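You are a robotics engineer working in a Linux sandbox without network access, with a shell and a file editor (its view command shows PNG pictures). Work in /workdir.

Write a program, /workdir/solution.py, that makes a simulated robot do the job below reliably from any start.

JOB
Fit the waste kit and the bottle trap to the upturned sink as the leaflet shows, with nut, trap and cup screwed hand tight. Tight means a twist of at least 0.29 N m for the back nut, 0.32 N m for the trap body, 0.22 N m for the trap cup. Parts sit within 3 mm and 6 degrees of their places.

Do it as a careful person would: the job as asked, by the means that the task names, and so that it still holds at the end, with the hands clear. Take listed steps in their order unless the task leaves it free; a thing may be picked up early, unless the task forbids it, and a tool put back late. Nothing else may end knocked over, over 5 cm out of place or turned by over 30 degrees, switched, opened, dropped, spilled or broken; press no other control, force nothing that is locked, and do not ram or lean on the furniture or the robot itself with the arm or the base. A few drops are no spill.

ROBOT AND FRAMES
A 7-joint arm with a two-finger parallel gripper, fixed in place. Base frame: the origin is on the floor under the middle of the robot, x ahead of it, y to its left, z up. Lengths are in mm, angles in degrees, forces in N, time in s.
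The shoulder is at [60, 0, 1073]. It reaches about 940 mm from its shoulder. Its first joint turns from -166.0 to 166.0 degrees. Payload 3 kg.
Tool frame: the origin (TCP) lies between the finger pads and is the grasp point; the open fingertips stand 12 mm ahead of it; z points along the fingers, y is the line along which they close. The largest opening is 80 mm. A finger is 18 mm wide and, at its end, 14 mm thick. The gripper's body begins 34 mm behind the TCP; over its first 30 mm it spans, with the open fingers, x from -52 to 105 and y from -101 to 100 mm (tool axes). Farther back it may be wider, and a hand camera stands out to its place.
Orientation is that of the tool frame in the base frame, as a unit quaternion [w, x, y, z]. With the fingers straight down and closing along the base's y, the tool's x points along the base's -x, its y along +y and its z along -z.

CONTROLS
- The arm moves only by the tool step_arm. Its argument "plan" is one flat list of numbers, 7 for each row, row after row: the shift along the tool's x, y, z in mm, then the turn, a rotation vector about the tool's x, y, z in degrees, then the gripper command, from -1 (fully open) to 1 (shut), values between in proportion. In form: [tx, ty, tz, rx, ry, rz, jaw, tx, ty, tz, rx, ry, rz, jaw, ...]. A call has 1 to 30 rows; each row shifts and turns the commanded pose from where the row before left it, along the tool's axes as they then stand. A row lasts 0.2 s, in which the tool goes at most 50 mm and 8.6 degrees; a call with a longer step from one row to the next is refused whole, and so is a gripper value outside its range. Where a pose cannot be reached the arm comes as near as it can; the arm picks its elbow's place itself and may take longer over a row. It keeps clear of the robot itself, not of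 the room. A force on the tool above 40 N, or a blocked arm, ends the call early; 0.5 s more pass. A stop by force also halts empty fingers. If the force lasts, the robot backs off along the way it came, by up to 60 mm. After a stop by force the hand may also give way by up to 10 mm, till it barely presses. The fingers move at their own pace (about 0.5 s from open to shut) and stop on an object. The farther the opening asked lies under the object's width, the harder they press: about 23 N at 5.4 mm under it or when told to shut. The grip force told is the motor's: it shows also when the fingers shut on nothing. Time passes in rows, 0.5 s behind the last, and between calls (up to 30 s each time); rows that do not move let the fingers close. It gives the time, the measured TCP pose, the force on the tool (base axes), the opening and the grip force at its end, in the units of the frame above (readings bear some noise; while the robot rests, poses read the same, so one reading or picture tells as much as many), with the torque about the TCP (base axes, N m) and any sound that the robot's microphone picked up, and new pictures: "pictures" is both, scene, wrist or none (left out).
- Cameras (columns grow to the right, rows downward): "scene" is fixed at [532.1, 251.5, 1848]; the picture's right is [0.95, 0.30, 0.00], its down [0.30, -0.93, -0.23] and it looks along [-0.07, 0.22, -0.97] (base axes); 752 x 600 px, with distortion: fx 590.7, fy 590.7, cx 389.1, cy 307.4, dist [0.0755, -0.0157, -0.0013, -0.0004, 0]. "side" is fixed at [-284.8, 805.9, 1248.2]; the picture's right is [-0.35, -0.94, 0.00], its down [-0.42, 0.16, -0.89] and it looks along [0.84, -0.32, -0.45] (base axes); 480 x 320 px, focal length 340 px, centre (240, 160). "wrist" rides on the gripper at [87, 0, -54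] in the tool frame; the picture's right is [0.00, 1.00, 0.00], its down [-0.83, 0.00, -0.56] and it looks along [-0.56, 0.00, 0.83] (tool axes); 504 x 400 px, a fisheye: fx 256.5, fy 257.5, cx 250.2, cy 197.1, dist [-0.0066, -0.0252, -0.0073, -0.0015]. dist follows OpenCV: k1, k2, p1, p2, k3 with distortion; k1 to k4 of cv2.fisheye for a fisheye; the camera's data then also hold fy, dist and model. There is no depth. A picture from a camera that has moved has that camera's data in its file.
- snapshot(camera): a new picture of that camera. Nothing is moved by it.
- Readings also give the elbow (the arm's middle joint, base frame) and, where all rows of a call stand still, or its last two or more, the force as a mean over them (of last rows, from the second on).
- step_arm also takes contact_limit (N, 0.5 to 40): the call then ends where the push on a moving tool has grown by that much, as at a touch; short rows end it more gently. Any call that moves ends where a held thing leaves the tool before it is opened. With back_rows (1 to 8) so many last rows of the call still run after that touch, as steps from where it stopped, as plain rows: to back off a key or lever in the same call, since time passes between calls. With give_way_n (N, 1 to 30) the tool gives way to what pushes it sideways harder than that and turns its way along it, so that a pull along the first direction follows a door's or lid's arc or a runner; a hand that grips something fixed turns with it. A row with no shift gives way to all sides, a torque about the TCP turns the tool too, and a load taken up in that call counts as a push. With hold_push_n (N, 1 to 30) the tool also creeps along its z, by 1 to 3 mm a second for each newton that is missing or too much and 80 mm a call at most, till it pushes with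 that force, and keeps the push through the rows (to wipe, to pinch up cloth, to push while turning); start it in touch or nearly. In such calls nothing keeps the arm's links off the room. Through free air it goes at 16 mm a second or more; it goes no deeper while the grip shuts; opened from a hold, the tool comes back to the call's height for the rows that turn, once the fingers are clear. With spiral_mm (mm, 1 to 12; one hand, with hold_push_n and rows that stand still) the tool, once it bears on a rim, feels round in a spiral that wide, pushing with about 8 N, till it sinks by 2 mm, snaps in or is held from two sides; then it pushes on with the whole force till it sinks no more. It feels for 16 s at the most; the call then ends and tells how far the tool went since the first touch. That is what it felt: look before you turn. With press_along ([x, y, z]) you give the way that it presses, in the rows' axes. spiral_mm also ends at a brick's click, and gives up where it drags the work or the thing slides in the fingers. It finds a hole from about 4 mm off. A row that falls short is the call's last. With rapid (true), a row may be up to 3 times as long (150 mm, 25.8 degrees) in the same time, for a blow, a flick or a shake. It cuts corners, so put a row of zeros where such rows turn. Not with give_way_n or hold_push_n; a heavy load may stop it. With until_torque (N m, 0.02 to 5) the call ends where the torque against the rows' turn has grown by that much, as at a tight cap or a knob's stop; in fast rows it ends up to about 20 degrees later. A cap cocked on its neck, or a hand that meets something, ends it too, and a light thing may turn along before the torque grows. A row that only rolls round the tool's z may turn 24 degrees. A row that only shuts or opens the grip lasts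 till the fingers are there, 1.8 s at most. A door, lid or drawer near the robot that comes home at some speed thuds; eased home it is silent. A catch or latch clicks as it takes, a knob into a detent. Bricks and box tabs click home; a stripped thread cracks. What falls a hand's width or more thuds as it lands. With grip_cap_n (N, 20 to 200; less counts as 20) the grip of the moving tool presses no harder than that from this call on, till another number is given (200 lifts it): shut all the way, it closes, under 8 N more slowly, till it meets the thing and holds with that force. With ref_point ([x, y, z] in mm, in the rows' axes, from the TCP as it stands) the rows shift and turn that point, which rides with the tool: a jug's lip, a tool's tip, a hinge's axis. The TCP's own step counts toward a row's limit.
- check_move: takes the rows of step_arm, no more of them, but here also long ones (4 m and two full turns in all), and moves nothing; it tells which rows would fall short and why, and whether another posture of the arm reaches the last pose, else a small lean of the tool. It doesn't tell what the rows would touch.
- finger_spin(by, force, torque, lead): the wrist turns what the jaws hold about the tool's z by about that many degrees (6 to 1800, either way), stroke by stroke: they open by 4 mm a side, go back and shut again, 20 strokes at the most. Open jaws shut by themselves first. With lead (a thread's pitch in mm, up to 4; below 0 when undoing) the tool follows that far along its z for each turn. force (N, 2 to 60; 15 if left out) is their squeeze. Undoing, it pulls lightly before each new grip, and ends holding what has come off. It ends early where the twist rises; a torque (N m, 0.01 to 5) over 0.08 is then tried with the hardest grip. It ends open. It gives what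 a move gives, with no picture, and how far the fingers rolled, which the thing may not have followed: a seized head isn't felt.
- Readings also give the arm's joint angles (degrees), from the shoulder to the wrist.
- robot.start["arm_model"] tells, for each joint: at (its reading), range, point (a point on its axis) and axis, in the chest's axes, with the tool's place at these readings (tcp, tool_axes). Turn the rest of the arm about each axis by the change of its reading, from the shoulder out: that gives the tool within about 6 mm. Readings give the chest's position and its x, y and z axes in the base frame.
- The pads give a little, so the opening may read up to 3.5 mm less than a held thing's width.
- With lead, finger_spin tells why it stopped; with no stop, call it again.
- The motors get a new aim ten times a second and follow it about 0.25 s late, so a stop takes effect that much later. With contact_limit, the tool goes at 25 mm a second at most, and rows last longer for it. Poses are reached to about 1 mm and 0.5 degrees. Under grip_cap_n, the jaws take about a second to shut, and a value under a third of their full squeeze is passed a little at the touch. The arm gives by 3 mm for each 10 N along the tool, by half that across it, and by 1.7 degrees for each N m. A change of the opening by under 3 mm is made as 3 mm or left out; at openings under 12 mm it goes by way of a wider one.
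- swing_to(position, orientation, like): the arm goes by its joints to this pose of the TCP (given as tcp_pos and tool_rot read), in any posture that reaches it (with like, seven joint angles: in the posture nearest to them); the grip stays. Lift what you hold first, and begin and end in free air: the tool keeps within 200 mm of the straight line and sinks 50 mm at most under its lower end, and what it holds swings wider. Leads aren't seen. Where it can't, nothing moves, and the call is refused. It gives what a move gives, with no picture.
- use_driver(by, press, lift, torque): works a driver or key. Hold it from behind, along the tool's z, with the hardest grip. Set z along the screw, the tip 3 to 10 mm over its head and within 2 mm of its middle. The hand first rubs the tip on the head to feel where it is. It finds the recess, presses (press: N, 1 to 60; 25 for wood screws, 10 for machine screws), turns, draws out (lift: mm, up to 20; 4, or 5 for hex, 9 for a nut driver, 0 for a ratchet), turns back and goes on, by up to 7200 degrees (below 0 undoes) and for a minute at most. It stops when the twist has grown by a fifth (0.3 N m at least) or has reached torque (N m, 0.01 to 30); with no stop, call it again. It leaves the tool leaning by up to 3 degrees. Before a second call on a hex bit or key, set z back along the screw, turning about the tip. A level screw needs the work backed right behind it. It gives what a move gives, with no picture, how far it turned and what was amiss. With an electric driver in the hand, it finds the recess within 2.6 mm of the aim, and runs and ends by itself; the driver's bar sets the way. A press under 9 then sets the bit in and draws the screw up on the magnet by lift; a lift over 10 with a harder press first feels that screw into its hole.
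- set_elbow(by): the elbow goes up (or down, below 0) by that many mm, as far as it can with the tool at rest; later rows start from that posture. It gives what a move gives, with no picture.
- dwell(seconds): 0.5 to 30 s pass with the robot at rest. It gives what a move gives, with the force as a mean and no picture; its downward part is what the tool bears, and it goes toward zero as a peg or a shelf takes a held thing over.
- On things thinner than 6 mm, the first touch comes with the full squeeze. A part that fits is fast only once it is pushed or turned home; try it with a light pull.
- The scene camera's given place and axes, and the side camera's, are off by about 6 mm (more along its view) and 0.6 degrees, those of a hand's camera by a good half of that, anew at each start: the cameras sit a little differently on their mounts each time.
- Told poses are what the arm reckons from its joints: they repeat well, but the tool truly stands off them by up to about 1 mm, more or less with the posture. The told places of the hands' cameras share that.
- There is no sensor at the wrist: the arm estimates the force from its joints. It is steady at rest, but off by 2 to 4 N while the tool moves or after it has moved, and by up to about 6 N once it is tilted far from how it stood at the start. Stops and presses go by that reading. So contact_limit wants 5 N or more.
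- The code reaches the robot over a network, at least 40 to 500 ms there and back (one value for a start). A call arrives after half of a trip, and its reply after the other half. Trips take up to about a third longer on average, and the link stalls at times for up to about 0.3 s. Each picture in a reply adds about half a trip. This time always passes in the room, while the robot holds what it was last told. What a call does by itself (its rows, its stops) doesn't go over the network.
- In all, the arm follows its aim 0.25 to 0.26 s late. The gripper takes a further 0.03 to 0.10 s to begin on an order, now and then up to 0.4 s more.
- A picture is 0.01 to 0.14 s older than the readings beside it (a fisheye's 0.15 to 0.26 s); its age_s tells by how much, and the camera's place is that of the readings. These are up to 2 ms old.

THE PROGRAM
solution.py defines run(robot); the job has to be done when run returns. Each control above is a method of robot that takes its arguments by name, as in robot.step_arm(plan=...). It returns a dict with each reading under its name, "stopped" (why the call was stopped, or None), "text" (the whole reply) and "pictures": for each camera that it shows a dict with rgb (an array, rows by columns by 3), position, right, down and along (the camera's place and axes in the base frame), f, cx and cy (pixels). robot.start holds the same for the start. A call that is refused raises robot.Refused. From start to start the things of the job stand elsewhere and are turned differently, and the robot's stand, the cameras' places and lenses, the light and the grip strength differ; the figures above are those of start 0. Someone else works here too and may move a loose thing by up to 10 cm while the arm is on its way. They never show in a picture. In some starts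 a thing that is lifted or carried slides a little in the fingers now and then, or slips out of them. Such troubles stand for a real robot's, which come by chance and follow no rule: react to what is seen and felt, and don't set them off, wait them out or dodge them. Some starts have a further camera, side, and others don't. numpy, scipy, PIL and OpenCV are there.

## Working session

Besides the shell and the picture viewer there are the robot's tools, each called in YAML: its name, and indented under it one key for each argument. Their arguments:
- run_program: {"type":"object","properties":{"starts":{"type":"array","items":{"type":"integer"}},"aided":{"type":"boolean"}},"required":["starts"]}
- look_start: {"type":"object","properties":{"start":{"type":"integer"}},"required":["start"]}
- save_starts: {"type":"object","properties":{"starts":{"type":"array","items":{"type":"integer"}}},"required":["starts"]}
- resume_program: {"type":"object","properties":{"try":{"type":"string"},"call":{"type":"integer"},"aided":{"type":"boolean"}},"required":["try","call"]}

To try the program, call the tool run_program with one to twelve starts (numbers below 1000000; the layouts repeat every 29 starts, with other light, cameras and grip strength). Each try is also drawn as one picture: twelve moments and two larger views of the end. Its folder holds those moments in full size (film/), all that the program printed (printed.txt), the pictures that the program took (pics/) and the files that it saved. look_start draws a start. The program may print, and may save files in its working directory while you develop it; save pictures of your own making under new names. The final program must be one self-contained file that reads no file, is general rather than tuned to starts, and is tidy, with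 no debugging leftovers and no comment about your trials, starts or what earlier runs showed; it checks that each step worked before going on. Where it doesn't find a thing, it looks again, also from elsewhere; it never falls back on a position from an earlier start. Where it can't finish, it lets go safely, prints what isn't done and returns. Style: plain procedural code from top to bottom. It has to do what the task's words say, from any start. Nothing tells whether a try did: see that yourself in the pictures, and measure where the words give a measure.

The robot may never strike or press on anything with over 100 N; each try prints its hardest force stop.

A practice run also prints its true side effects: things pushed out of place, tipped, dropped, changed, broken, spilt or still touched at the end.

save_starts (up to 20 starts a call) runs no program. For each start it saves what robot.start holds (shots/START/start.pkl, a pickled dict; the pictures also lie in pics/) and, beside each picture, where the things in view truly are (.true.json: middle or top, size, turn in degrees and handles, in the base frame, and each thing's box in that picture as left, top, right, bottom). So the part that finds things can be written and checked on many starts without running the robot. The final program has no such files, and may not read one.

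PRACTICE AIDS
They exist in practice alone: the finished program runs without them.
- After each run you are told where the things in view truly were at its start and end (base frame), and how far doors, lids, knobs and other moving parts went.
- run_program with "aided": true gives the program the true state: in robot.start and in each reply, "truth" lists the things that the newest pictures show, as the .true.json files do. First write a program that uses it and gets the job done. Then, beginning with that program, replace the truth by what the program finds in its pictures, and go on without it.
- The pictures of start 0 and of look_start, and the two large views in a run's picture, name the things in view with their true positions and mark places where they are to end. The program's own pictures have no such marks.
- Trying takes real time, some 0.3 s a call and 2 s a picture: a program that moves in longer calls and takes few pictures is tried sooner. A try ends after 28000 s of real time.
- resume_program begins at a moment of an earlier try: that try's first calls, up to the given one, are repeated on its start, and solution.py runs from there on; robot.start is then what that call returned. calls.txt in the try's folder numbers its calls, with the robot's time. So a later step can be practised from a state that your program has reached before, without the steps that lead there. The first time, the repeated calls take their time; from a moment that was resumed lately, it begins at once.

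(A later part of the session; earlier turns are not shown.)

```bash
cd /workdir && cat src/p3* 
```

```text
# ---------------------------------------------------------------- cameras

def view_of(picture, hand=None):
    """A picture with its camera's told pose; a wrist picture also keeps the tool's pose and the opening."""
    img = cv2.GaussianBlur(picture['rgb'].astype(np.float32), (0, 0), 0.7)
    told = frame(np.array([picture['right'], picture['down'], picture['along']], float).T, picture['position'])
    return dict(picture, img=img, log=np.log(img + 12), told=told, hand=hand, name='wrist' if hand else 'scene')


def camera(v):
    return v['told'] @ nudge(S['off'][v['name']])


def project(v, P, C=None):
    C = camera(v) if C is None else C
    X = (P - C[:3, 3]) @ C[:3, :3]
    k = v.get('dist', [0] * 5)
    if v.get('model') == 'fisheye':
        r = np.hypot(X[..., 0], X[..., 1]) + 1e-9
        a = np.minimum(np.arctan2(r, X[..., 2]), 1.35)
        s = a * np.polyval([k[3], k[2], k[1], k[0], 1], a * a) / r
        x, y = X[..., 0] * s, X[..., 1] * s
    else:
        x, y = (np.clip(X[..., i] / np.maximum(X[..., 2], 1), -1.2, 1.2) for i in (0, 1))
        r2 = x * x + y * y
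        s = np.polyval([k[4], k[1], k[0], 1], r2)
        x, y = x * s + 2 * k[2] * x * y + k[3] * (r2 + 2 * x * x), y * s + k[2] * (r2 + 2 * y * y) + 2 * k[3] * x * y
    return np.stack([v['f'] * x + v['cx'], v.get('fy', v['f']) * y + v['cy']], -1)


def sample(img, uv):
    uv = uv.astype(np.float32)
    return cv2.remap(img, uv[..., 0], uv[..., 1], cv2.INTER_LINEAR, borderMode=cv2.BORDER_REPLICATE)


def through(P, eye, low, high):
    """Which of the lines from the points P to the eye pass through the box."""
    with np.errstate(all='ignore'):
        a, b = (low - P) / (eye - P), (high - P) / (eye - P)
    near, far = np.minimum(a, b).max(-1), np.maximum(a, b).min(-1)
    return (near < far) & (far > 0) & (near < 1)


def in_sight(v, W):
    """Which of the points W are in the picture, and neither behind the hand nor behind the sink's bowl."""
    uv, eye = project(v, W), camera(v)[:3, 3]
    ok = ((uv > 4) & (uv < np.array(v['img'].shape[1::-1]) - 5)).all(-1)
    boxes = [(S['sink'], (-140, -78, -96), (140, 78, -6))] if 'sink' in S else []
    if v['hand']:
        tool, half = v['hand'][0], v['hand'][1] / 2
        ok &= norm(uv - [v['cx'], v['cy']], axis=-1) < 240
        boxes += [(tool, (-35, -102, -100), (22, 102, -33))]
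        for side in (tool, tool @ turn('z', 180)):
            boxes += [(side, (-11, half - 1.5, -14), (11, half + 17, 14)), (side, (-13, half + 2, -36), (13, half + 30, -8))]
    for T, low, high in boxes:
        ok &= ~through(apply(inv(T), W), apply(inv(T), eye), np.array(low), np.array(high))
    return ok


# ---------------------------------------------------------------- outlines

NEAR, FAR = (8, 6, 4, 3, 2, 1.5), (12, 9, 6, 4, 3, 2, 1.5)  # how far (pixels) a fit looks for edges, round by round


def hidden(shape, P, eye):
    """Which of the points P the shape hides from the eye (all in the shape's frame)."""
    out = np.zeros(len(P), bool)
    for F, profile in shape:
        if F is None:
            continue
        A, D = apply(inv(F), P), unit(eye - P) @ F[:3, :3]
        (x, y, z), (dx, dy, dz) = A.T[..., None], D.T[..., None]
        (r0, z0), (r1, z1) = np.array(profile[:-1], float).T, np.array(profile[1:], float).T
        with np.errstate(all='ignore'):
            t = (z0 - z) / dz
            r = np.hypot(x + t * dx, y + t * dy)
            hit = (z0 == z1) & (t > 0.8) & ((r - r0) * (r - r1) < 0)
            k = (r1 - r0) / (z1 - z0)
            r = r0 + k * (z - z0) - 0.05
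            a, b = dx * dx + dy * dy - (k * dz) ** 2, x * dx + y * dy - r * k * dz
            root = np.sqrt(b * b - a * (x * x + y * y - r * r))
            for t in ((root - b) / a, (-root - b) / a):
                hit |= (t > 0.8) & ((z + t * dz - z0) * (z + t * dz - z1) < 0)
        out |= hit.any(1)
    return out


def circle(r, z, gap):
    a = np.linspace(0, 2 * np.pi, max(1, int(2 * np.pi * r / gap)), endpoint=False)
    return np.c_[r * np.cos(a), r * np.sin(a), z + 0 * a], np.c_[-np.sin(a), np.cos(a), 0 * a]


def line(ends, gap):
    a, b = np.array(ends, float)
    n = int(norm(b - a) / gap + 0.5)
    return a + (np.arange(n)[:, None] + 0.5) / max(n, 1) * (b - a), np.tile(unit(b - a), (n, 1))


def outline(shape, eye, gap):
    """Points on the shape's edges that are seen from the eye, with their directions (all in the shape's frame)."""
    out = []
    for F, profile in shape:
        if F is None:
            out.append(line(profile, gap))
            continue
        x, y, height = apply(inv(F), eye)
        edges = [circle(r, z, gap) for r, z in dict.fromkeys(profile) if r > 0]
        for (r0, z0), (r1, z1) in zip(profile[:-1], profile[1:]):
            c = (r0 + (r1 - r0) / (z1 - z0) * (height - z0)) / (np.hypot(x, y) + 1e-9) if z1 > z0 else 2
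            if abs(c) < 1:
                for a in np.arctan2(y, x) + np.array([1, -1]) * np.arccos(c):
                    edges.append(line([(r * np.cos(a), r * np.sin(a), z) for r, z in ((r0, z0), (r1, z1))], gap))
        out += [(apply(F, P), D @ F[:3, :3].T) for P, D in edges]
    P, D = (np.vstack(x) for x in zip(*out))
    keep = ~hidden(shape, P, eye)
    return P[keep], D[keep]


def skin(shape, eye, gap):
    """Points on the shape's outer faces that are seen from the eye (all in the shape's frame)."""
    P = np.vstack([apply(F, circle(r, z, gap)[0]) for F, profile in shape for a, b in zip(profile[:-1], profile[1:]) if b[1] >= a[1]
                   for r, z, _ in line([(*a, 0), (*b, 0)], min(gap, 0.01 + np.hypot(b[0] - a[0], b[1] - a[1])))[0]])
    return P[~hidden(shape, P, eye)]


def unhidden(v, W, others):
    """Which of the points W the picture shows, with the other shapes at their poses."""
    ok, eye = in_sight(v, W), camera(v)[:3, 3]
    for shape, T in others:
        ok &= ~hidden(shape, apply(inv(T), W), apply(inv(T), eye))
    return ok


def edges_near(v, W, D, reach):
    """For points W with directions D: the pixel of the best edge across each, the way across, and its strength."""
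    uv = project(v, W)
    along = unit(project(v, W + 0.5 * D) - uv)
    across = along[:, ::-1] * [1, -1]
    s = np.arange(-reach - 1.0, reach + 1.01, 0.5)
    path = uv[:, None] + s[None, :, None] * across[:, None]
    colours = sum(sample(v['img'], path + k * along[:, None]) for k in (-1.2, 0, 1.2)) / 3
    gain = np.maximum(1, 6 - colours[:, 1:-1].max(2) / 7)  # black on black shows only faint edges
    slope = gain * norm(colours[:, 2:] - colours[:, :-2], axis=2)
    s, a, b, c = s[2:-2], slope[:, :-2], slope[:, 1:-1], slope[:, 2:]
    merit = np.sqrt(b) * (b >= a) * (b > c) * np.exp(-(s / reach) ** 2)
    i, j = np.arange(len(W)), merit.argmax(1)
    a, b, c, found = a[i, j], b[i, j], c[i, j], merit[i, j] > 0
    at = s[j] + 0.25 * (a - c) / np.minimum(a - 2 * b + c, -1e-6)
    return uv + np.where(found, at, 0)[:, None] * across, across, b * found


def fit(shape, T, views, slack, reaches=NEAR, others=(), mount=None, gap=3):
    """Draws the shape's outline onto the edges in the pictures. Gives the share of the outline found, and its pose.

    slack tells how far the pose may be off; with mount, the camera's own pose is corrected too, within that slack.
    """
    sigma = np.r_[slack, mount or []]
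    total = np.r_[np.zeros(6), S['off'][views[0]['name']] if mount else []]
    for reach in reaches:
        rows = []
        for v in views:
            C = camera(v)
            P, D = outline(shape, apply(inv(T), C[:3, 3]), gap)
            ok = unhidden(v, apply(T, P), others)
            if ok.sum() < 8:
                continue
            W, D = apply(T, P[ok]), D[ok] @ T[:3, :3].T
            goal, across, strength = edges_near(v, W, D, reach)
            uv = project(v, W, C)
            pull = ((project(v, W + 0.01 * np.eye(3)[:, None], C) - uv) * across).sum(2).T / 0.01
            J = [pull, np.radians(np.cross(W - T[:3, 3], pull))]
            if mount:
                J += [-pull @ C[:3, :3], -np.radians(np.cross(W - C[:3, 3], pull)) @ C[:3, :3]]
            rows.append(np.c_[np.hstack(J), ((goal - uv) * across).sum(1), strength])
        if not rows:
            return 0, T
        rows = np.vstack(rows)
        J, miss, strength = rows[:, :-2], rows[:, -2], rows[:, -1]
        d = np.zeros(len(sigma))
        for _ in range(6):
            w = 0.5 * np.clip((strength - 4) / 20, 0, 1) / (1 + ((miss - J @ d) / (0.35 * reach)) ** 2) ** 2
            d = np.linalg.solve(J.T @ (J * w[:, None]) + np.diag(sigma ** -2.0), J.T @ (w * miss) - total / sigma ** 2)
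        total += d
        T = shifted(T, d[:6])
        if mount:
            S['off'][views[0]['name']] = total[6:].copy()
        share = np.mean((strength > 6) & (np.abs(miss - J @ d) < 1))
    return share, T


def best(fits):
    return max(fits, key=lambda f: f[0])


# ---------------------------------------------------------------- colours and search

def tints(v):
    """Each pixel's red over green, green over blue and brightness, as logarithms, taken against the board's wood."""
    if 'tints' not in v:
        W = apply(S['board'], np.mgrid[-430:431:8, -150:151:8, :1].reshape(3, -1).T)
        W = W[in_sight(v, W) & (np.abs(apply(inv(S['sink']), W)[:, :2]) > (195, 122)).any(1)]
        tint = v['log'] @ np.float32([[1, 0, 0], [-1, 1, 1], [0, -1, 0]])
        weights = norm(W - camera(v)[:3, 3], axis=1) ** -2.0
        if len(W) > 20 and not S['held']:
            wood = sample(tint, project(v, W)[None])[0]
            S['wood', v['name']] = np.quantile(wood, 0.5, axis=0, weights=weights, method='inverted_cdf')
        v['tints'] = tint - S['wood', v['name']]
    return v['tints']


def likeness(v, name):
    """How well each pixel has the part's colour, from 0 to 1."""
    if name not in v:
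        low, high = np.float32(COLOUR[name]).T
        under = (low - tints(v)) / np.float32([0.06, 0.06, 0.35 if v['hand'] else 0.15])  # the hand casts shadows
        over = (tints(v) - high) / np.float32([0.06, 0.06, 0.15])
        v[name] = np.exp(-(np.maximum(np.maximum(under, over), 0) ** 2).sum(2))
    return v[name]


def layer(v, W, pitch, name):
    """The picture as it falls on the level grid W: how sharp an edge runs in each of eight directions, and the likeness."""
    uv = project(v, W)
    blur = 0.4 * norm(uv[len(uv) // 2, uv.shape[1] // 2] - uv[len(uv) // 2 - 1, uv.shape[1] // 2])
    flat = sample(cv2.GaussianBlur(v['log'], (0, 0), max(blur, 0.1)), uv)
    gx, gy = (cv2.Sobel(flat, -1, *d) / 4 for d in ((0, 1), (1, 0)))
    c, s = (gx * gx - gy * gy).sum(2), (2 * gx * gy).sum(2)
    m = np.hypot(c, s) + 1e-9
    out = [cv2.dilate(np.maximum(c * np.cos(a) + s * np.sin(a), 0) ** 2 / m / (m + 0.05), np.ones((3, 3)))
           for a in np.float32(np.arange(8) * np.pi / 4)]
    out.append(sample(likeness(v, name), uv) if name else 0 * m)
    return np.float32(out) * in_sight(v, W)


def search(shape, poses, v, area, half, pitch, name=None, gap=6, count=4):
    """Slides the shape, in each of the poses, over the level area. Gives the best places with their scores.

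    The poses stand about the area's origin, and half gives the area's half sizes.
    """
    eye = apply(inv(area), camera(v)[:3, 3])
    size = 2 * np.ceil(np.array(half) / pitch).astype(int) + 1
    rim = int((norm(outline(shape, np.array([1e3, 1e3, 1e3]), 20)[0], axis=1).max() + 30) / pitch)
    corner = -pitch * (size // 2 + rim)
    grid = np.moveaxis(np.indices(size + 2 * rim), 0, 2) * pitch + corner
    tiles = [np.linspace(0, n, int(n * pitch / (0.4 * eye[2])) + 2).astype(int) for n in size]
    layers, found = {}, []
    for i0, i1, j0, j1 in [(*a, *b) for a in zip(tiles[0][:-1], tiles[0][1:]) for b in zip(tiles[1][:-1], tiles[1][1:])]:
        cell = np.array([i0 + i1, j0 + j1]) // 2
        for pose in poses:
            T = shift(*(cell - size // 2) * pitch) @ pose
            P, D = outline(shape, apply(inv(T), eye), gap)
            n = len(P)
            P = apply(T, np.vstack([P, skin(shape, apply(inv(T), eye), 2 * gap)]) if name else P)
            ray, z = (P - eye) / (P - eye)[:, 2:], np.round(P[:, 2] / (5 * pitch)) * 5 * pitch
            D = D @ T[:3, :3].T
            D = D - D[:, 2:] * ray[:n]
            kinds = np.r_[(np.round(np.arctan2(D[:, 1], D[:, 0]) * 8 / np.pi).astype(int) + 4) % 8, np.full(len(P) - n, 8)]
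            cells = np.round(((P + (z - P[:, 2])[:, None] * ray)[:, :2] - corner) / pitch).astype(int) - cell
            sums = np.zeros((2, i1 - i0, j1 - j0), np.float32)
            for (i, j), height, kind in zip(np.clip(cells, 0, 2 * rim), z, kinds):
                if height not in layers:
                    layers[height] = layer(v, apply(area, np.dstack([grid, np.full(grid.shape[:2], height)])), pitch, name)
                sums[kind // 8] += layers[height][kind, i + i0:i + i1, j + j0:j + j1]
            score = sums[0] / n * (sums[1] / max(1, len(P) - n) if name else 1)
            for _ in range(2):
                i, j = np.unravel_index(score.argmax(), score.shape)
                found.append((score[i, j], area @ shift(*(np.array([i0 + i, j0 + j]) - size // 2) * pitch) @ pose))
                score[max(0, i - 10):i + 11, max(0, j - 10):j + 11] = 0
    kept = []
    for score, T in sorted(found, key=lambda f: -f[0]):
        if len(kept) < count and all((np.array(apart(T, U)) > (15, 25)).any() for _, U in kept):
            kept.append((score, T))
    return kept
```

```bash
cd /workdir && cat src/p4* src/p5*
```

```text
# ---------------------------------------------------------------- finding the things

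SCENE_SLACK, WRIST_SLACK = [5, 5, 8, 0.6, 0.6, 0.6], [4, 4, 4, 0.4, 0.4, 0.4]  # how far a camera may sit off its told pose


def look(name='wrist'):
    reply = step([np.zeros(6)], pictures=name)
    return view_of(reply['pictures'][name], (S['tool'], S['opening']) if name == 'wrist' else None)


def near_side():
    return 1 if S['reply']['joint angles'][0] > 40 else -1


def park(side):
    """Swings the arm off the table, to its left (1) or right (-1)."""
    travel(shift(*S['points'][0][:2], 1150) @ turn('z', 40 + 75 * side) @ shift(430) @ turn('z', 180) @ DOWN)


def look_from_above(side):
    park(side)
    return look('scene')


def look_around(target, count, name=None, least=140):
    """Points the hand's camera at the target from so many sides, and gives the pictures: none if it cannot get there."""
    ways = np.array([(a, b, d) for a in range(0, 360, 15) for b in (0, 15, 30) for d in least + np.array([0, 30, 60, 100, 140])])
    poses = np.array([shift(*target) @ turn('z', a) @ turn('y', b) @ DOWN @ shift(0.56 * d - 87, 0, 54 - 0.83 * d) for a, b, d in ways])
    Q, margin = postures(poses)
    sight = target + np.linspace(0.3, 1, 8)[:, None] * (apply(poses, np.array([[87, 0, -54]])) - target)
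    cost = ways[:, 1] / 15 + ways[:, 2] / 60 + np.maximum(0, 25 - gaps(sight, solids(name)).min(1)) / 6
    cost[(margin < 5) | (clearance(poses, Q, 80, solids()) < 20) | (poses[:, 2, 3] < SINK_TOP + 15)] = np.inf
    views = []
    while len(views) < count and cost.min() < np.inf:
        i = (cost + np.abs(Q - S['reply']['joint angles']).max(1) / 120).argmin()
        travel(poses[i])
        views.append(look())
        cost += 4 * np.maximum(0, np.cos(np.radians(ways[:, 0] - ways[i, 0])))
    return views


def find_flat(shape, poses, v, area, half, pitch, gap, slack):
    """The best fit of a large shape in the scene picture."""
    found = search(shape, poses, v, area, half, pitch, gap=2 * gap, count=12)
    return best(fit(shape, T, [v], slack, gap=gap) for _, T in found)


def find_bench(v):
    """Finds the sink, the board and the leaflet in the scene picture. Tells whether all three are clear in it."""
    eye, along = v['told'][:3, 3], v['told'][:3, 2]
    middle, level = shift(*eye + along * (SINK_TOP - eye[2]) / along[2]), (9, 9, 0.1, 0.01, 0.01, 2)
    S.pop('sink', None)
    sink = find_flat(SINK, [turn('z', a) for a in range(0, 360, 3)], v, middle, (350, 350), 3, 4, level)[1]
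    poses = [shift(z=BOARD - SINK_TOP) @ turn('z', a) for a in np.arange(-9, 10, 1.5)]
    board = find_flat(PLANK, poses, v, sink @ shift(0, -30), (60, 25), 4, 10, level)[1]
    a, S['board'] = fit(PLANK, board, [v], (30, 30, 0.1, 0.01, 0.01, 5), mount=SCENE_SLACK, gap=10)
    b, S['sink'] = find_flat(SINK, [turn('z', a) for a in range(-3, 4)], v, sink, (40, 40), 3, 4, level)
    poses = [shift(z=TABLE - BOARD) @ turn('z', a) @ turn('x', b) for a in range(-36, 37, 2) for b in (59, 62)]
    c, S['leaflet'] = find_flat(SHEET, poses, v, S['board'] @ shift(0, 270), (250, 130), 5, 6, (9, 9, 0.1, 2, 2, 2))
    S['fixtures'] = fixtures()
    return min(a, b, c) > 0.4


def stack():
    """The tail with the parts fitted so far, as one shape in the sink's frame."""
    return TAIL + [piece for name, T in S['fitted'].items() for piece in moved(SHAPE[name], T)]


def calibrate(views, scene):
    """Finds the tail in the hand's pictures, and with it how both cameras sit on their mounts."""
    shape = stack()
    seen = [fit(shape, search(shape, [EYE], v, S['sink'], (30, 30), 1, gap=3)[0][1], [v], (3, 3, 6, 0.1, 0.1, 0.01))[1] for v in views]
    A = np.vstack([np.c_[np.eye(3)[:, :2], -v['told'][:3, :3]] for v in views])
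    x = np.linalg.lstsq(A, np.concatenate([T[:3, 3] - [0, 0, SINK_TOP] for T in seen]), rcond=None)[0]
    S['off']['wrist'][:3] = x[2:]
    sink = frame(S['sink'][:3, :3], [*x[:2], SINK_TOP])
    share, sink = fit(shape + PAD, sink, views, (3, 3, 0.2, 0.01, 0.01, 1), (5, 4, 3, 2, 2, 1.5), mount=WRIST_SLACK)
    for key in ('board', 'leaflet', 'sink'):
        S[key] = sink @ inv(S['sink']) @ S[key]
    S['fixtures'] = fixtures()
    bench = moved(PLANK, S['board']) + moved(SINK, S['sink'])
    fit(bench, EYE, [scene], [0.001] * 6, FAR, mount=SCENE_SLACK, gap=6)
    return share > 0.5


def rests(name, pace):
    """The ways in which a part lies on a level top, at headings so many degrees apart."""
    r, z = np.array(SHAPE[name][0][1]).T
    ways = [shift(z=z.max())]
    if name in (BODY, CUP):
        ways.append(shift(z=z.max()) @ DOWN)
    if name in (TUBE, CUP):
        ways.append(shift(z=r.max()) @ turn('x', 90))
    if name == BODY:
        ways += [shift(z=29) @ turn('y', 7) @ turn('x', a) for a in (86.5, -86.5)]
    return np.array([turn('z', a) @ T for T in ways for a in (range(0, 360, pace) if name in KEYED or lean(T) > 1 else [0])])


def tumbles(name, roll):
    """Poses of all kinds in which a part touches a level top, as when it leans on something."""
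    ways = [turn('y', tilt) @ turn('z', a) for tilt in range(25, 180 if name in (BODY, CUP) else 90, 25)
            for a in range(0, 360, roll if name in KEYED else 360)]
    return np.array([shift(z=-apply(T, hull(name))[:, 2].min()) @ turn('z', a) @ T for T in ways for a in range(0, 360, 30)])


def judge(name, T, views, slack, others, reaches=FAR):
    """Fits a part to the pictures. Gives how well its outline and colour are borne out there, and its pose."""
    share, T = fit(SHAPE[name], T, views, slack, reaches, others)
    alike = [0]
    for v in views:
        W = apply(T, skin(SHAPE[name], apply(inv(T), camera(v)[:3, 3]), 4))
        if len(W):
            alike += list(sample(likeness(v, name), project(v, W)[None])[0][unhidden(v, W, others)])
    sunk = gaps(apply(T, hull(name)), S['fixtures'][:1]).min() < -4
    return share * np.mean(alike) ** 0.5 * (0.5 if sunk else 1), T


def best_fit(name, starts, views, others):
    """The best fit of a part from any of the starts, also with those tipped and turned."""
    jolts = [EYE] + [turn(axis, a) for axis in 'xy' for a in (-20, 20)]
    T = best(judge(name, T @ jolt, views, (6, 6, 6, 12, 12, 8), others) for T in starts for jolt in jolts)[1]
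    jolts = [turn(axis, a) for axis in 'xy' for a in (-8, 8)] + [turn('z', a) for a in range(0, 360, 15 if name in KEYED else 360)]
    return best(judge(name, T @ jolt, views, (4, 4, 4, 8, 8, 8), others, NEAR) for jolt in jolts)


def neighbours(name, T):
    """The other things that stand near enough to hide some of this part."""
    things = [(SHAPE[other], U) for other, U in S['at'].items() if other != name] + [(TAIL, S['sink'])]
    return [(shape, U) for shape, U in things if apart(T, U)[0] < 150]


def vacant(name, T):
    """Whether no other thing takes up that place."""
    twin = any(apart(T, U)[0] < 8 for other, U in S['at'].items() if other != name)
    return not twin and gaps(T[None, :3, 3] + [0, 0, 5], solids(name))[0] > 0


def borne(name, T):
    """Whether a loose part can rest so: in touch with something and not sunk into the board. A ring on edge must lean."""
    P = apply(T, hull(name))
    props = P[P[:, 2] > T[2, 3] - 3] if name in RINGS and lean(T) > 35 else P
    return gaps(props, solids(name)).min() < 3 and gaps(P, S['fixtures'][:2]).min() > -3


def unexplained(v, name):
    """The picture, with the part's colour struck out where the tail and the other known parts are."""
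    alike = likeness(v, name).copy()
    tail = apply(S['sink'], np.vstack([circle(23, z, 8)[0] for z in (7, 67)]))
    for P in [tail] + [apply(T, hull(other)) for other, T in S['at'].items() if other != name]:
        cv2.fillConvexPoly(alike, cv2.convexHull(project(v, P).astype(np.int32)), 0)
    return {**v, name: alike}


def candidates(name, v, poses):
    """The likeliest places of a part in a picture of the whole bench: on the table, the board or the sink."""
    v = unexplained(v, name)
    found = (search(SHAPE[name], poses, v, S['board'] @ shift(0, 50, -3), (620, 250), 2.5, name, gap=5, count=60)
             + search(SHAPE[name], poses, v, S['sink'], (130, 70), 2.5, name, gap=5))
    places = []
    for score, T in sorted(found, key=lambda f: -f[0]):
        if score > 0.3 and vacant(name, T) and all(apart(T, U)[0] > 40 for U in places):
            places.append(T)
    return places[:4]


def overviews():
    """New pictures of the bench: from the fixed camera, then from the hand's at one place after another."""
    S['scene'] = look_from_above(near_side())
    yield S['scene']
    for spot in (0, 30, 100), (-300, 0, 0), (300, 0, 0), (0, 200, 0):
        yield from look_around(apply(S['board'], np.array(spot)), 1, least=300)


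def guesses(name):
    """Where a part may be: where it was seen last, then what the new pictures suggest."""
    yield from [S['at'][name]] if name in S['at'] else candidates(name, S['scene'], rests(name, 15))
    for v in overviews():
        S['at'].pop(name, None)
        yield from candidates(name, v, rests(name, 15))
        yield from candidates(name, v, tumbles(name, 90))


def measure(name, guess, views):
    """Fits a loose part near the guess. Gives the fit's quality, less where nothing bears the part, and its pose."""
    others = neighbours(name, guess)
    floor = SINK_TOP if guess[2, 3] > SINK_TOP else BOARD + (4 if name in RINGS else -3)
    area = frame(S['board'][:3, :3], [*guess[:2, 3], floor])
    fits = []
    for poses, v in ((rests(name, 15), views[0]), *((tumbles(name, 30), v) for v in views)):
        starts = [T for _, T in search(SHAPE[name], poses, unexplained(v, name), area, (30, 30), 1.5, name, gap=4)]
        quality, T = best_fit(name, starts + [guess], views, others)
        if lean(T) < 7:
            level = shift(*T[:3, 3]) @ turn('z', heading(T if name in KEYED else area)) @ (EYE if T[2, 2] > 0 else DOWN)
            T = fit(SHAPE[name], level, views, (3, 3, 3, 0.01, 0.01, 3), (4, 3, 2, 1.5), others)[1]
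        fits.append((quality * (1 if borne(name, T) else 0.65) * vacant(name, T), T))
        if fits[-1][0] > 0.55:
            break
    return best(fits)


def locate(name):
    """Finds a loose part and measures its pose from close by. One that is not found is struck off the known ones."""
    fits, tried = [(0, None)], []
    for guess in guesses(name):
        views = sum(apart(guess, T)[0] < 25 for T in tried) < 2 and look_around(guess[:3, 3], 2, name)
        if views:
            tried.append(guess)
            fits.append(measure(name, guess, views))
        if fits[-1][0] > 0.55:
            break
    quality, T = best(fits)
    if quality > 0.43:
        S['at'][name] = T


def find_sink():
    """Finds the bench in a picture from above, and the sink's tail on it from close by."""
    for side in (near_side(), -near_side()):
        S['scene'], S['off'] = look_from_above(side), {'wrist': np.zeros(6), 'scene': np.zeros(6)}
        views = find_bench(S['scene']) and look_around(S['sink'][:3, 3] + [0, 0, 45], 4)
        if views and calibrate(views, S['scene']):
            return
    raise RuntimeError('the sink is not to be found')


# ---------------------------------------------------------------- choosing a grasp

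WIDTH = dict(zip(PARTS, (6.6, 60.4, 6.4, 61, 52.6, 32.2, 3.8, 61.3)))  # the opening with the part in the grip
# A grip: the end of the part that faces the hand, the TCP's offset from the axis, and how far down the fingers go.
GRIPS = {name: [(EYE, radius, -5), (EYE, -radius, -5)] for name, radius in zip(RINGS, (27.3, 27.3, 29))}
GRIPS.update({COLLAR: [(EYE, 0, -6)], NUT: [(EYE, 0, -5)], TUBE: [(EYE, 0, 24)],
              BODY: [(EYE, 0, 33.5), (DOWN, 0, 25)], CUP: [(EYE, 0, -4), (DOWN, 0, 2)]})


def gape(name):
    """The opening with which the fingers pass a part."""
    return WIDTH[name] + (16 if name in RINGS else 12)


def grasps(name):
    """The tool poses, in the part's frame, in which the hand touches it with its pads alone, and a cost for each."""
    G, cost = [], []
    for end, side, floor in GRIPS[name]:
        for tilt in np.arange(-30, 31, 7.5) if side else np.arange(-90, 91, 7.5):
            c, s = np.cos(np.radians(tilt)), np.sin(np.radians(tilt))
            height = floor + 12 * c + 9 * abs(s)
            g = shift(height * s / c if side else 6 * s * abs(s), side, height) @ turn('y', tilt) @ DOWN
            G += [end @ turn('z', a) @ g for a in range(0, 360, 15)]
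            cost += [abs(tilt) / 45] * 24
    G, cost = np.concatenate([G, G @ shift(z=-3)]), np.concatenate([cost, np.add(cost, 2.5)])  # also with the very tips
    if name not in RINGS:
        barrel, *branches = pieces(name, EYE)
        for opening, things, least in ((gape(name), [barrel], 0.5), (WIDTH[name], branches, 2.5), (gape(name), branches, 2.5)):
            balls = hand_balls(opening)
            cost[(gaps(apply(G, balls[:, :3]), things) - balls[:, 3]).min(1) < least] = np.inf
    return G[cost < np.inf], cost[cost < np.inf]


def effort(name, poses, G, least=3):
    """For each pose of the part and each grasp: the cost of taking or leaving it so, infinite without the least room."""
    tools = (shift(z=2) @ poses[:, None] @ G).reshape(-1, 4, 4)
    cost = np.where(tools[:, 2, 2] < 0.1, lean(tools) / 60, np.inf)
    for back, opening in ((0, gape(name)), (0, WIDTH[name]), (20, gape(name)), (50, gape(name))):
        ok = cost < np.inf
        if ok.any():
            T = tools[ok] @ shift(z=-back)
            Q, margin = postures(T)
            room = clearance(T, Q, opening, solids(name), tips=3)
            cost[ok] += np.where((margin > 2) & (room > least), np.maximum(0, 12 - room) / 4 + np.maximum(0, 15 - margin) / 16, np.inf)
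    return cost.reshape(len(poses), len(G))


def stack_top(name):
    """How high the tail and the fitted parts stand over the sink's top, before this part goes on."""
    return max([67] + [SEAT[other] + half_height(other) for other in PARTS[:PARTS.index(name)]])


def half_height(name):
    return hull(name)[:, 2].max()


def hover_costs(name, G):
    """The poses of a part just over the stack, and for each with each grasp the cost of holding it there."""
    headings = [0] if name in KEYED else range(0, 360, 30)
    poses = np.array([S['sink'] @ shift(z=stack_top(name) + half_height(name) + 20) @ turn('z', a) for a in headings])
    Q, margin = postures((poses[:, None] @ G).reshape(-1, 4, 4))
    cost = np.where(margin > 3, np.maximum(0, 30 - margin) / 15 + np.abs(Q[:, 6] + 60) / 150, np.inf)
    return poses, cost.reshape(len(poses), len(G))


def fitting_costs(name, G):
    """For each grasp: the cost of fitting the part with it, infinite if it does not serve for that."""
    tilt, askew = np.degrees(np.arccos(np.clip(-G[:, 2, 2], -1, 1))), np.degrees(np.arcsin(np.minimum(np.abs(G[:, 0, 1]), 1)))
    ok = tilt < (1 if name in (BODY, TUBE) else 16)
    if name in KEYED:
        ok &= askew < 31 if name == COLLAR else askew > 89
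    cost = np.full(len(G), np.inf)
    cost[ok] = hover_costs(name, G[ok])[1].min(0) + tilt[ok] / 8 + (askew[ok] / 30 if name == COLLAR else 0)
    return cost


def free_poses(name):
    """Poses in which a part can be put down on the roomiest spots of the board."""
    things = solids(name)[2:]
    spots = apply(S['board'], np.mgrid[-400:401:20, -120:121:20, :1].reshape(3, -1).T)
    merit = np.minimum(gaps(spots, things), 110) - np.maximum(0, np.abs(norm((spots - S['points'][0])[:, :2], axis=1) - 600) - 130)
    poses = []
    for _ in range(7):
        spot = spots[merit.argmax()]
        merit[norm(spots - spot, axis=1) < 75] = -np.inf
        poses += list(frame(S['board'][:3, :3], spot) @ rests(name, 30))
    P = apply(np.array(poses), hull(name))
    low, outside = P[..., 2] < BOARD + 8, (np.abs(apply(inv(S['board']), P)[..., :2]) > (436, 156)).any(-1)
    return np.array(poses)[(gaps(P, things).min(1) > 10) & ~(low & outside).any(1)]


def plan(name, aside=False, least=3):
    """Chooses a grasp for a part that is to be fitted, or only to be put aside. Gives None if there is none.

    Else it gives the part's pose, the grasp, and where to put the part down again (None if it can be fitted at once).
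    """
    G, cost = grasps(name)
    T = S['at'][name]
    frames = np.array([T] if name in (BODY, CUP) else [T, T @ DOWN])
    take = effort(name, frames, G, least)
    frames, take, fitting = frames[take.argmin(0)], take.min(0) + cost, fitting_costs(name, G)
    i = (take + fitting).argmin()
    direct = np.inf if aside else take[i] + fitting[i]
    if direct < 14:
        return frames[i], G[i], None
    poses, first = free_poses(name), np.argsort(take)[:80]
    if len(poses):
        price = np.where((np.abs(G[:, 2, 2]) < 0.01) & (G[:, 2, 3] > 0), 25, fitting)  # a level grasp at the top can stand it up
        onward = (effort(name, poses, G[price < np.inf]) + price[price < np.inf]).min(1, initial=60)
        edge = np.maximum(0, -60 - (inv(S['board']) @ poses)[:, 1, 3])  # the table ends beside the board's near side
        onward += edge / 40 + norm(poses[:, :3, 3] - T[:3, 3], axis=1) / 300
        total = take[first] + effort(name, poses, G[first]) + onward[:, None]
        p, k = np.unravel_index(total.argmin(), total.shape)
        if total[p, k] + 4 < direct:
            return frames[first[k]], G[first[k]], poses[p]
    return (frames[i], G[i], None) if direct < np.inf else None
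```

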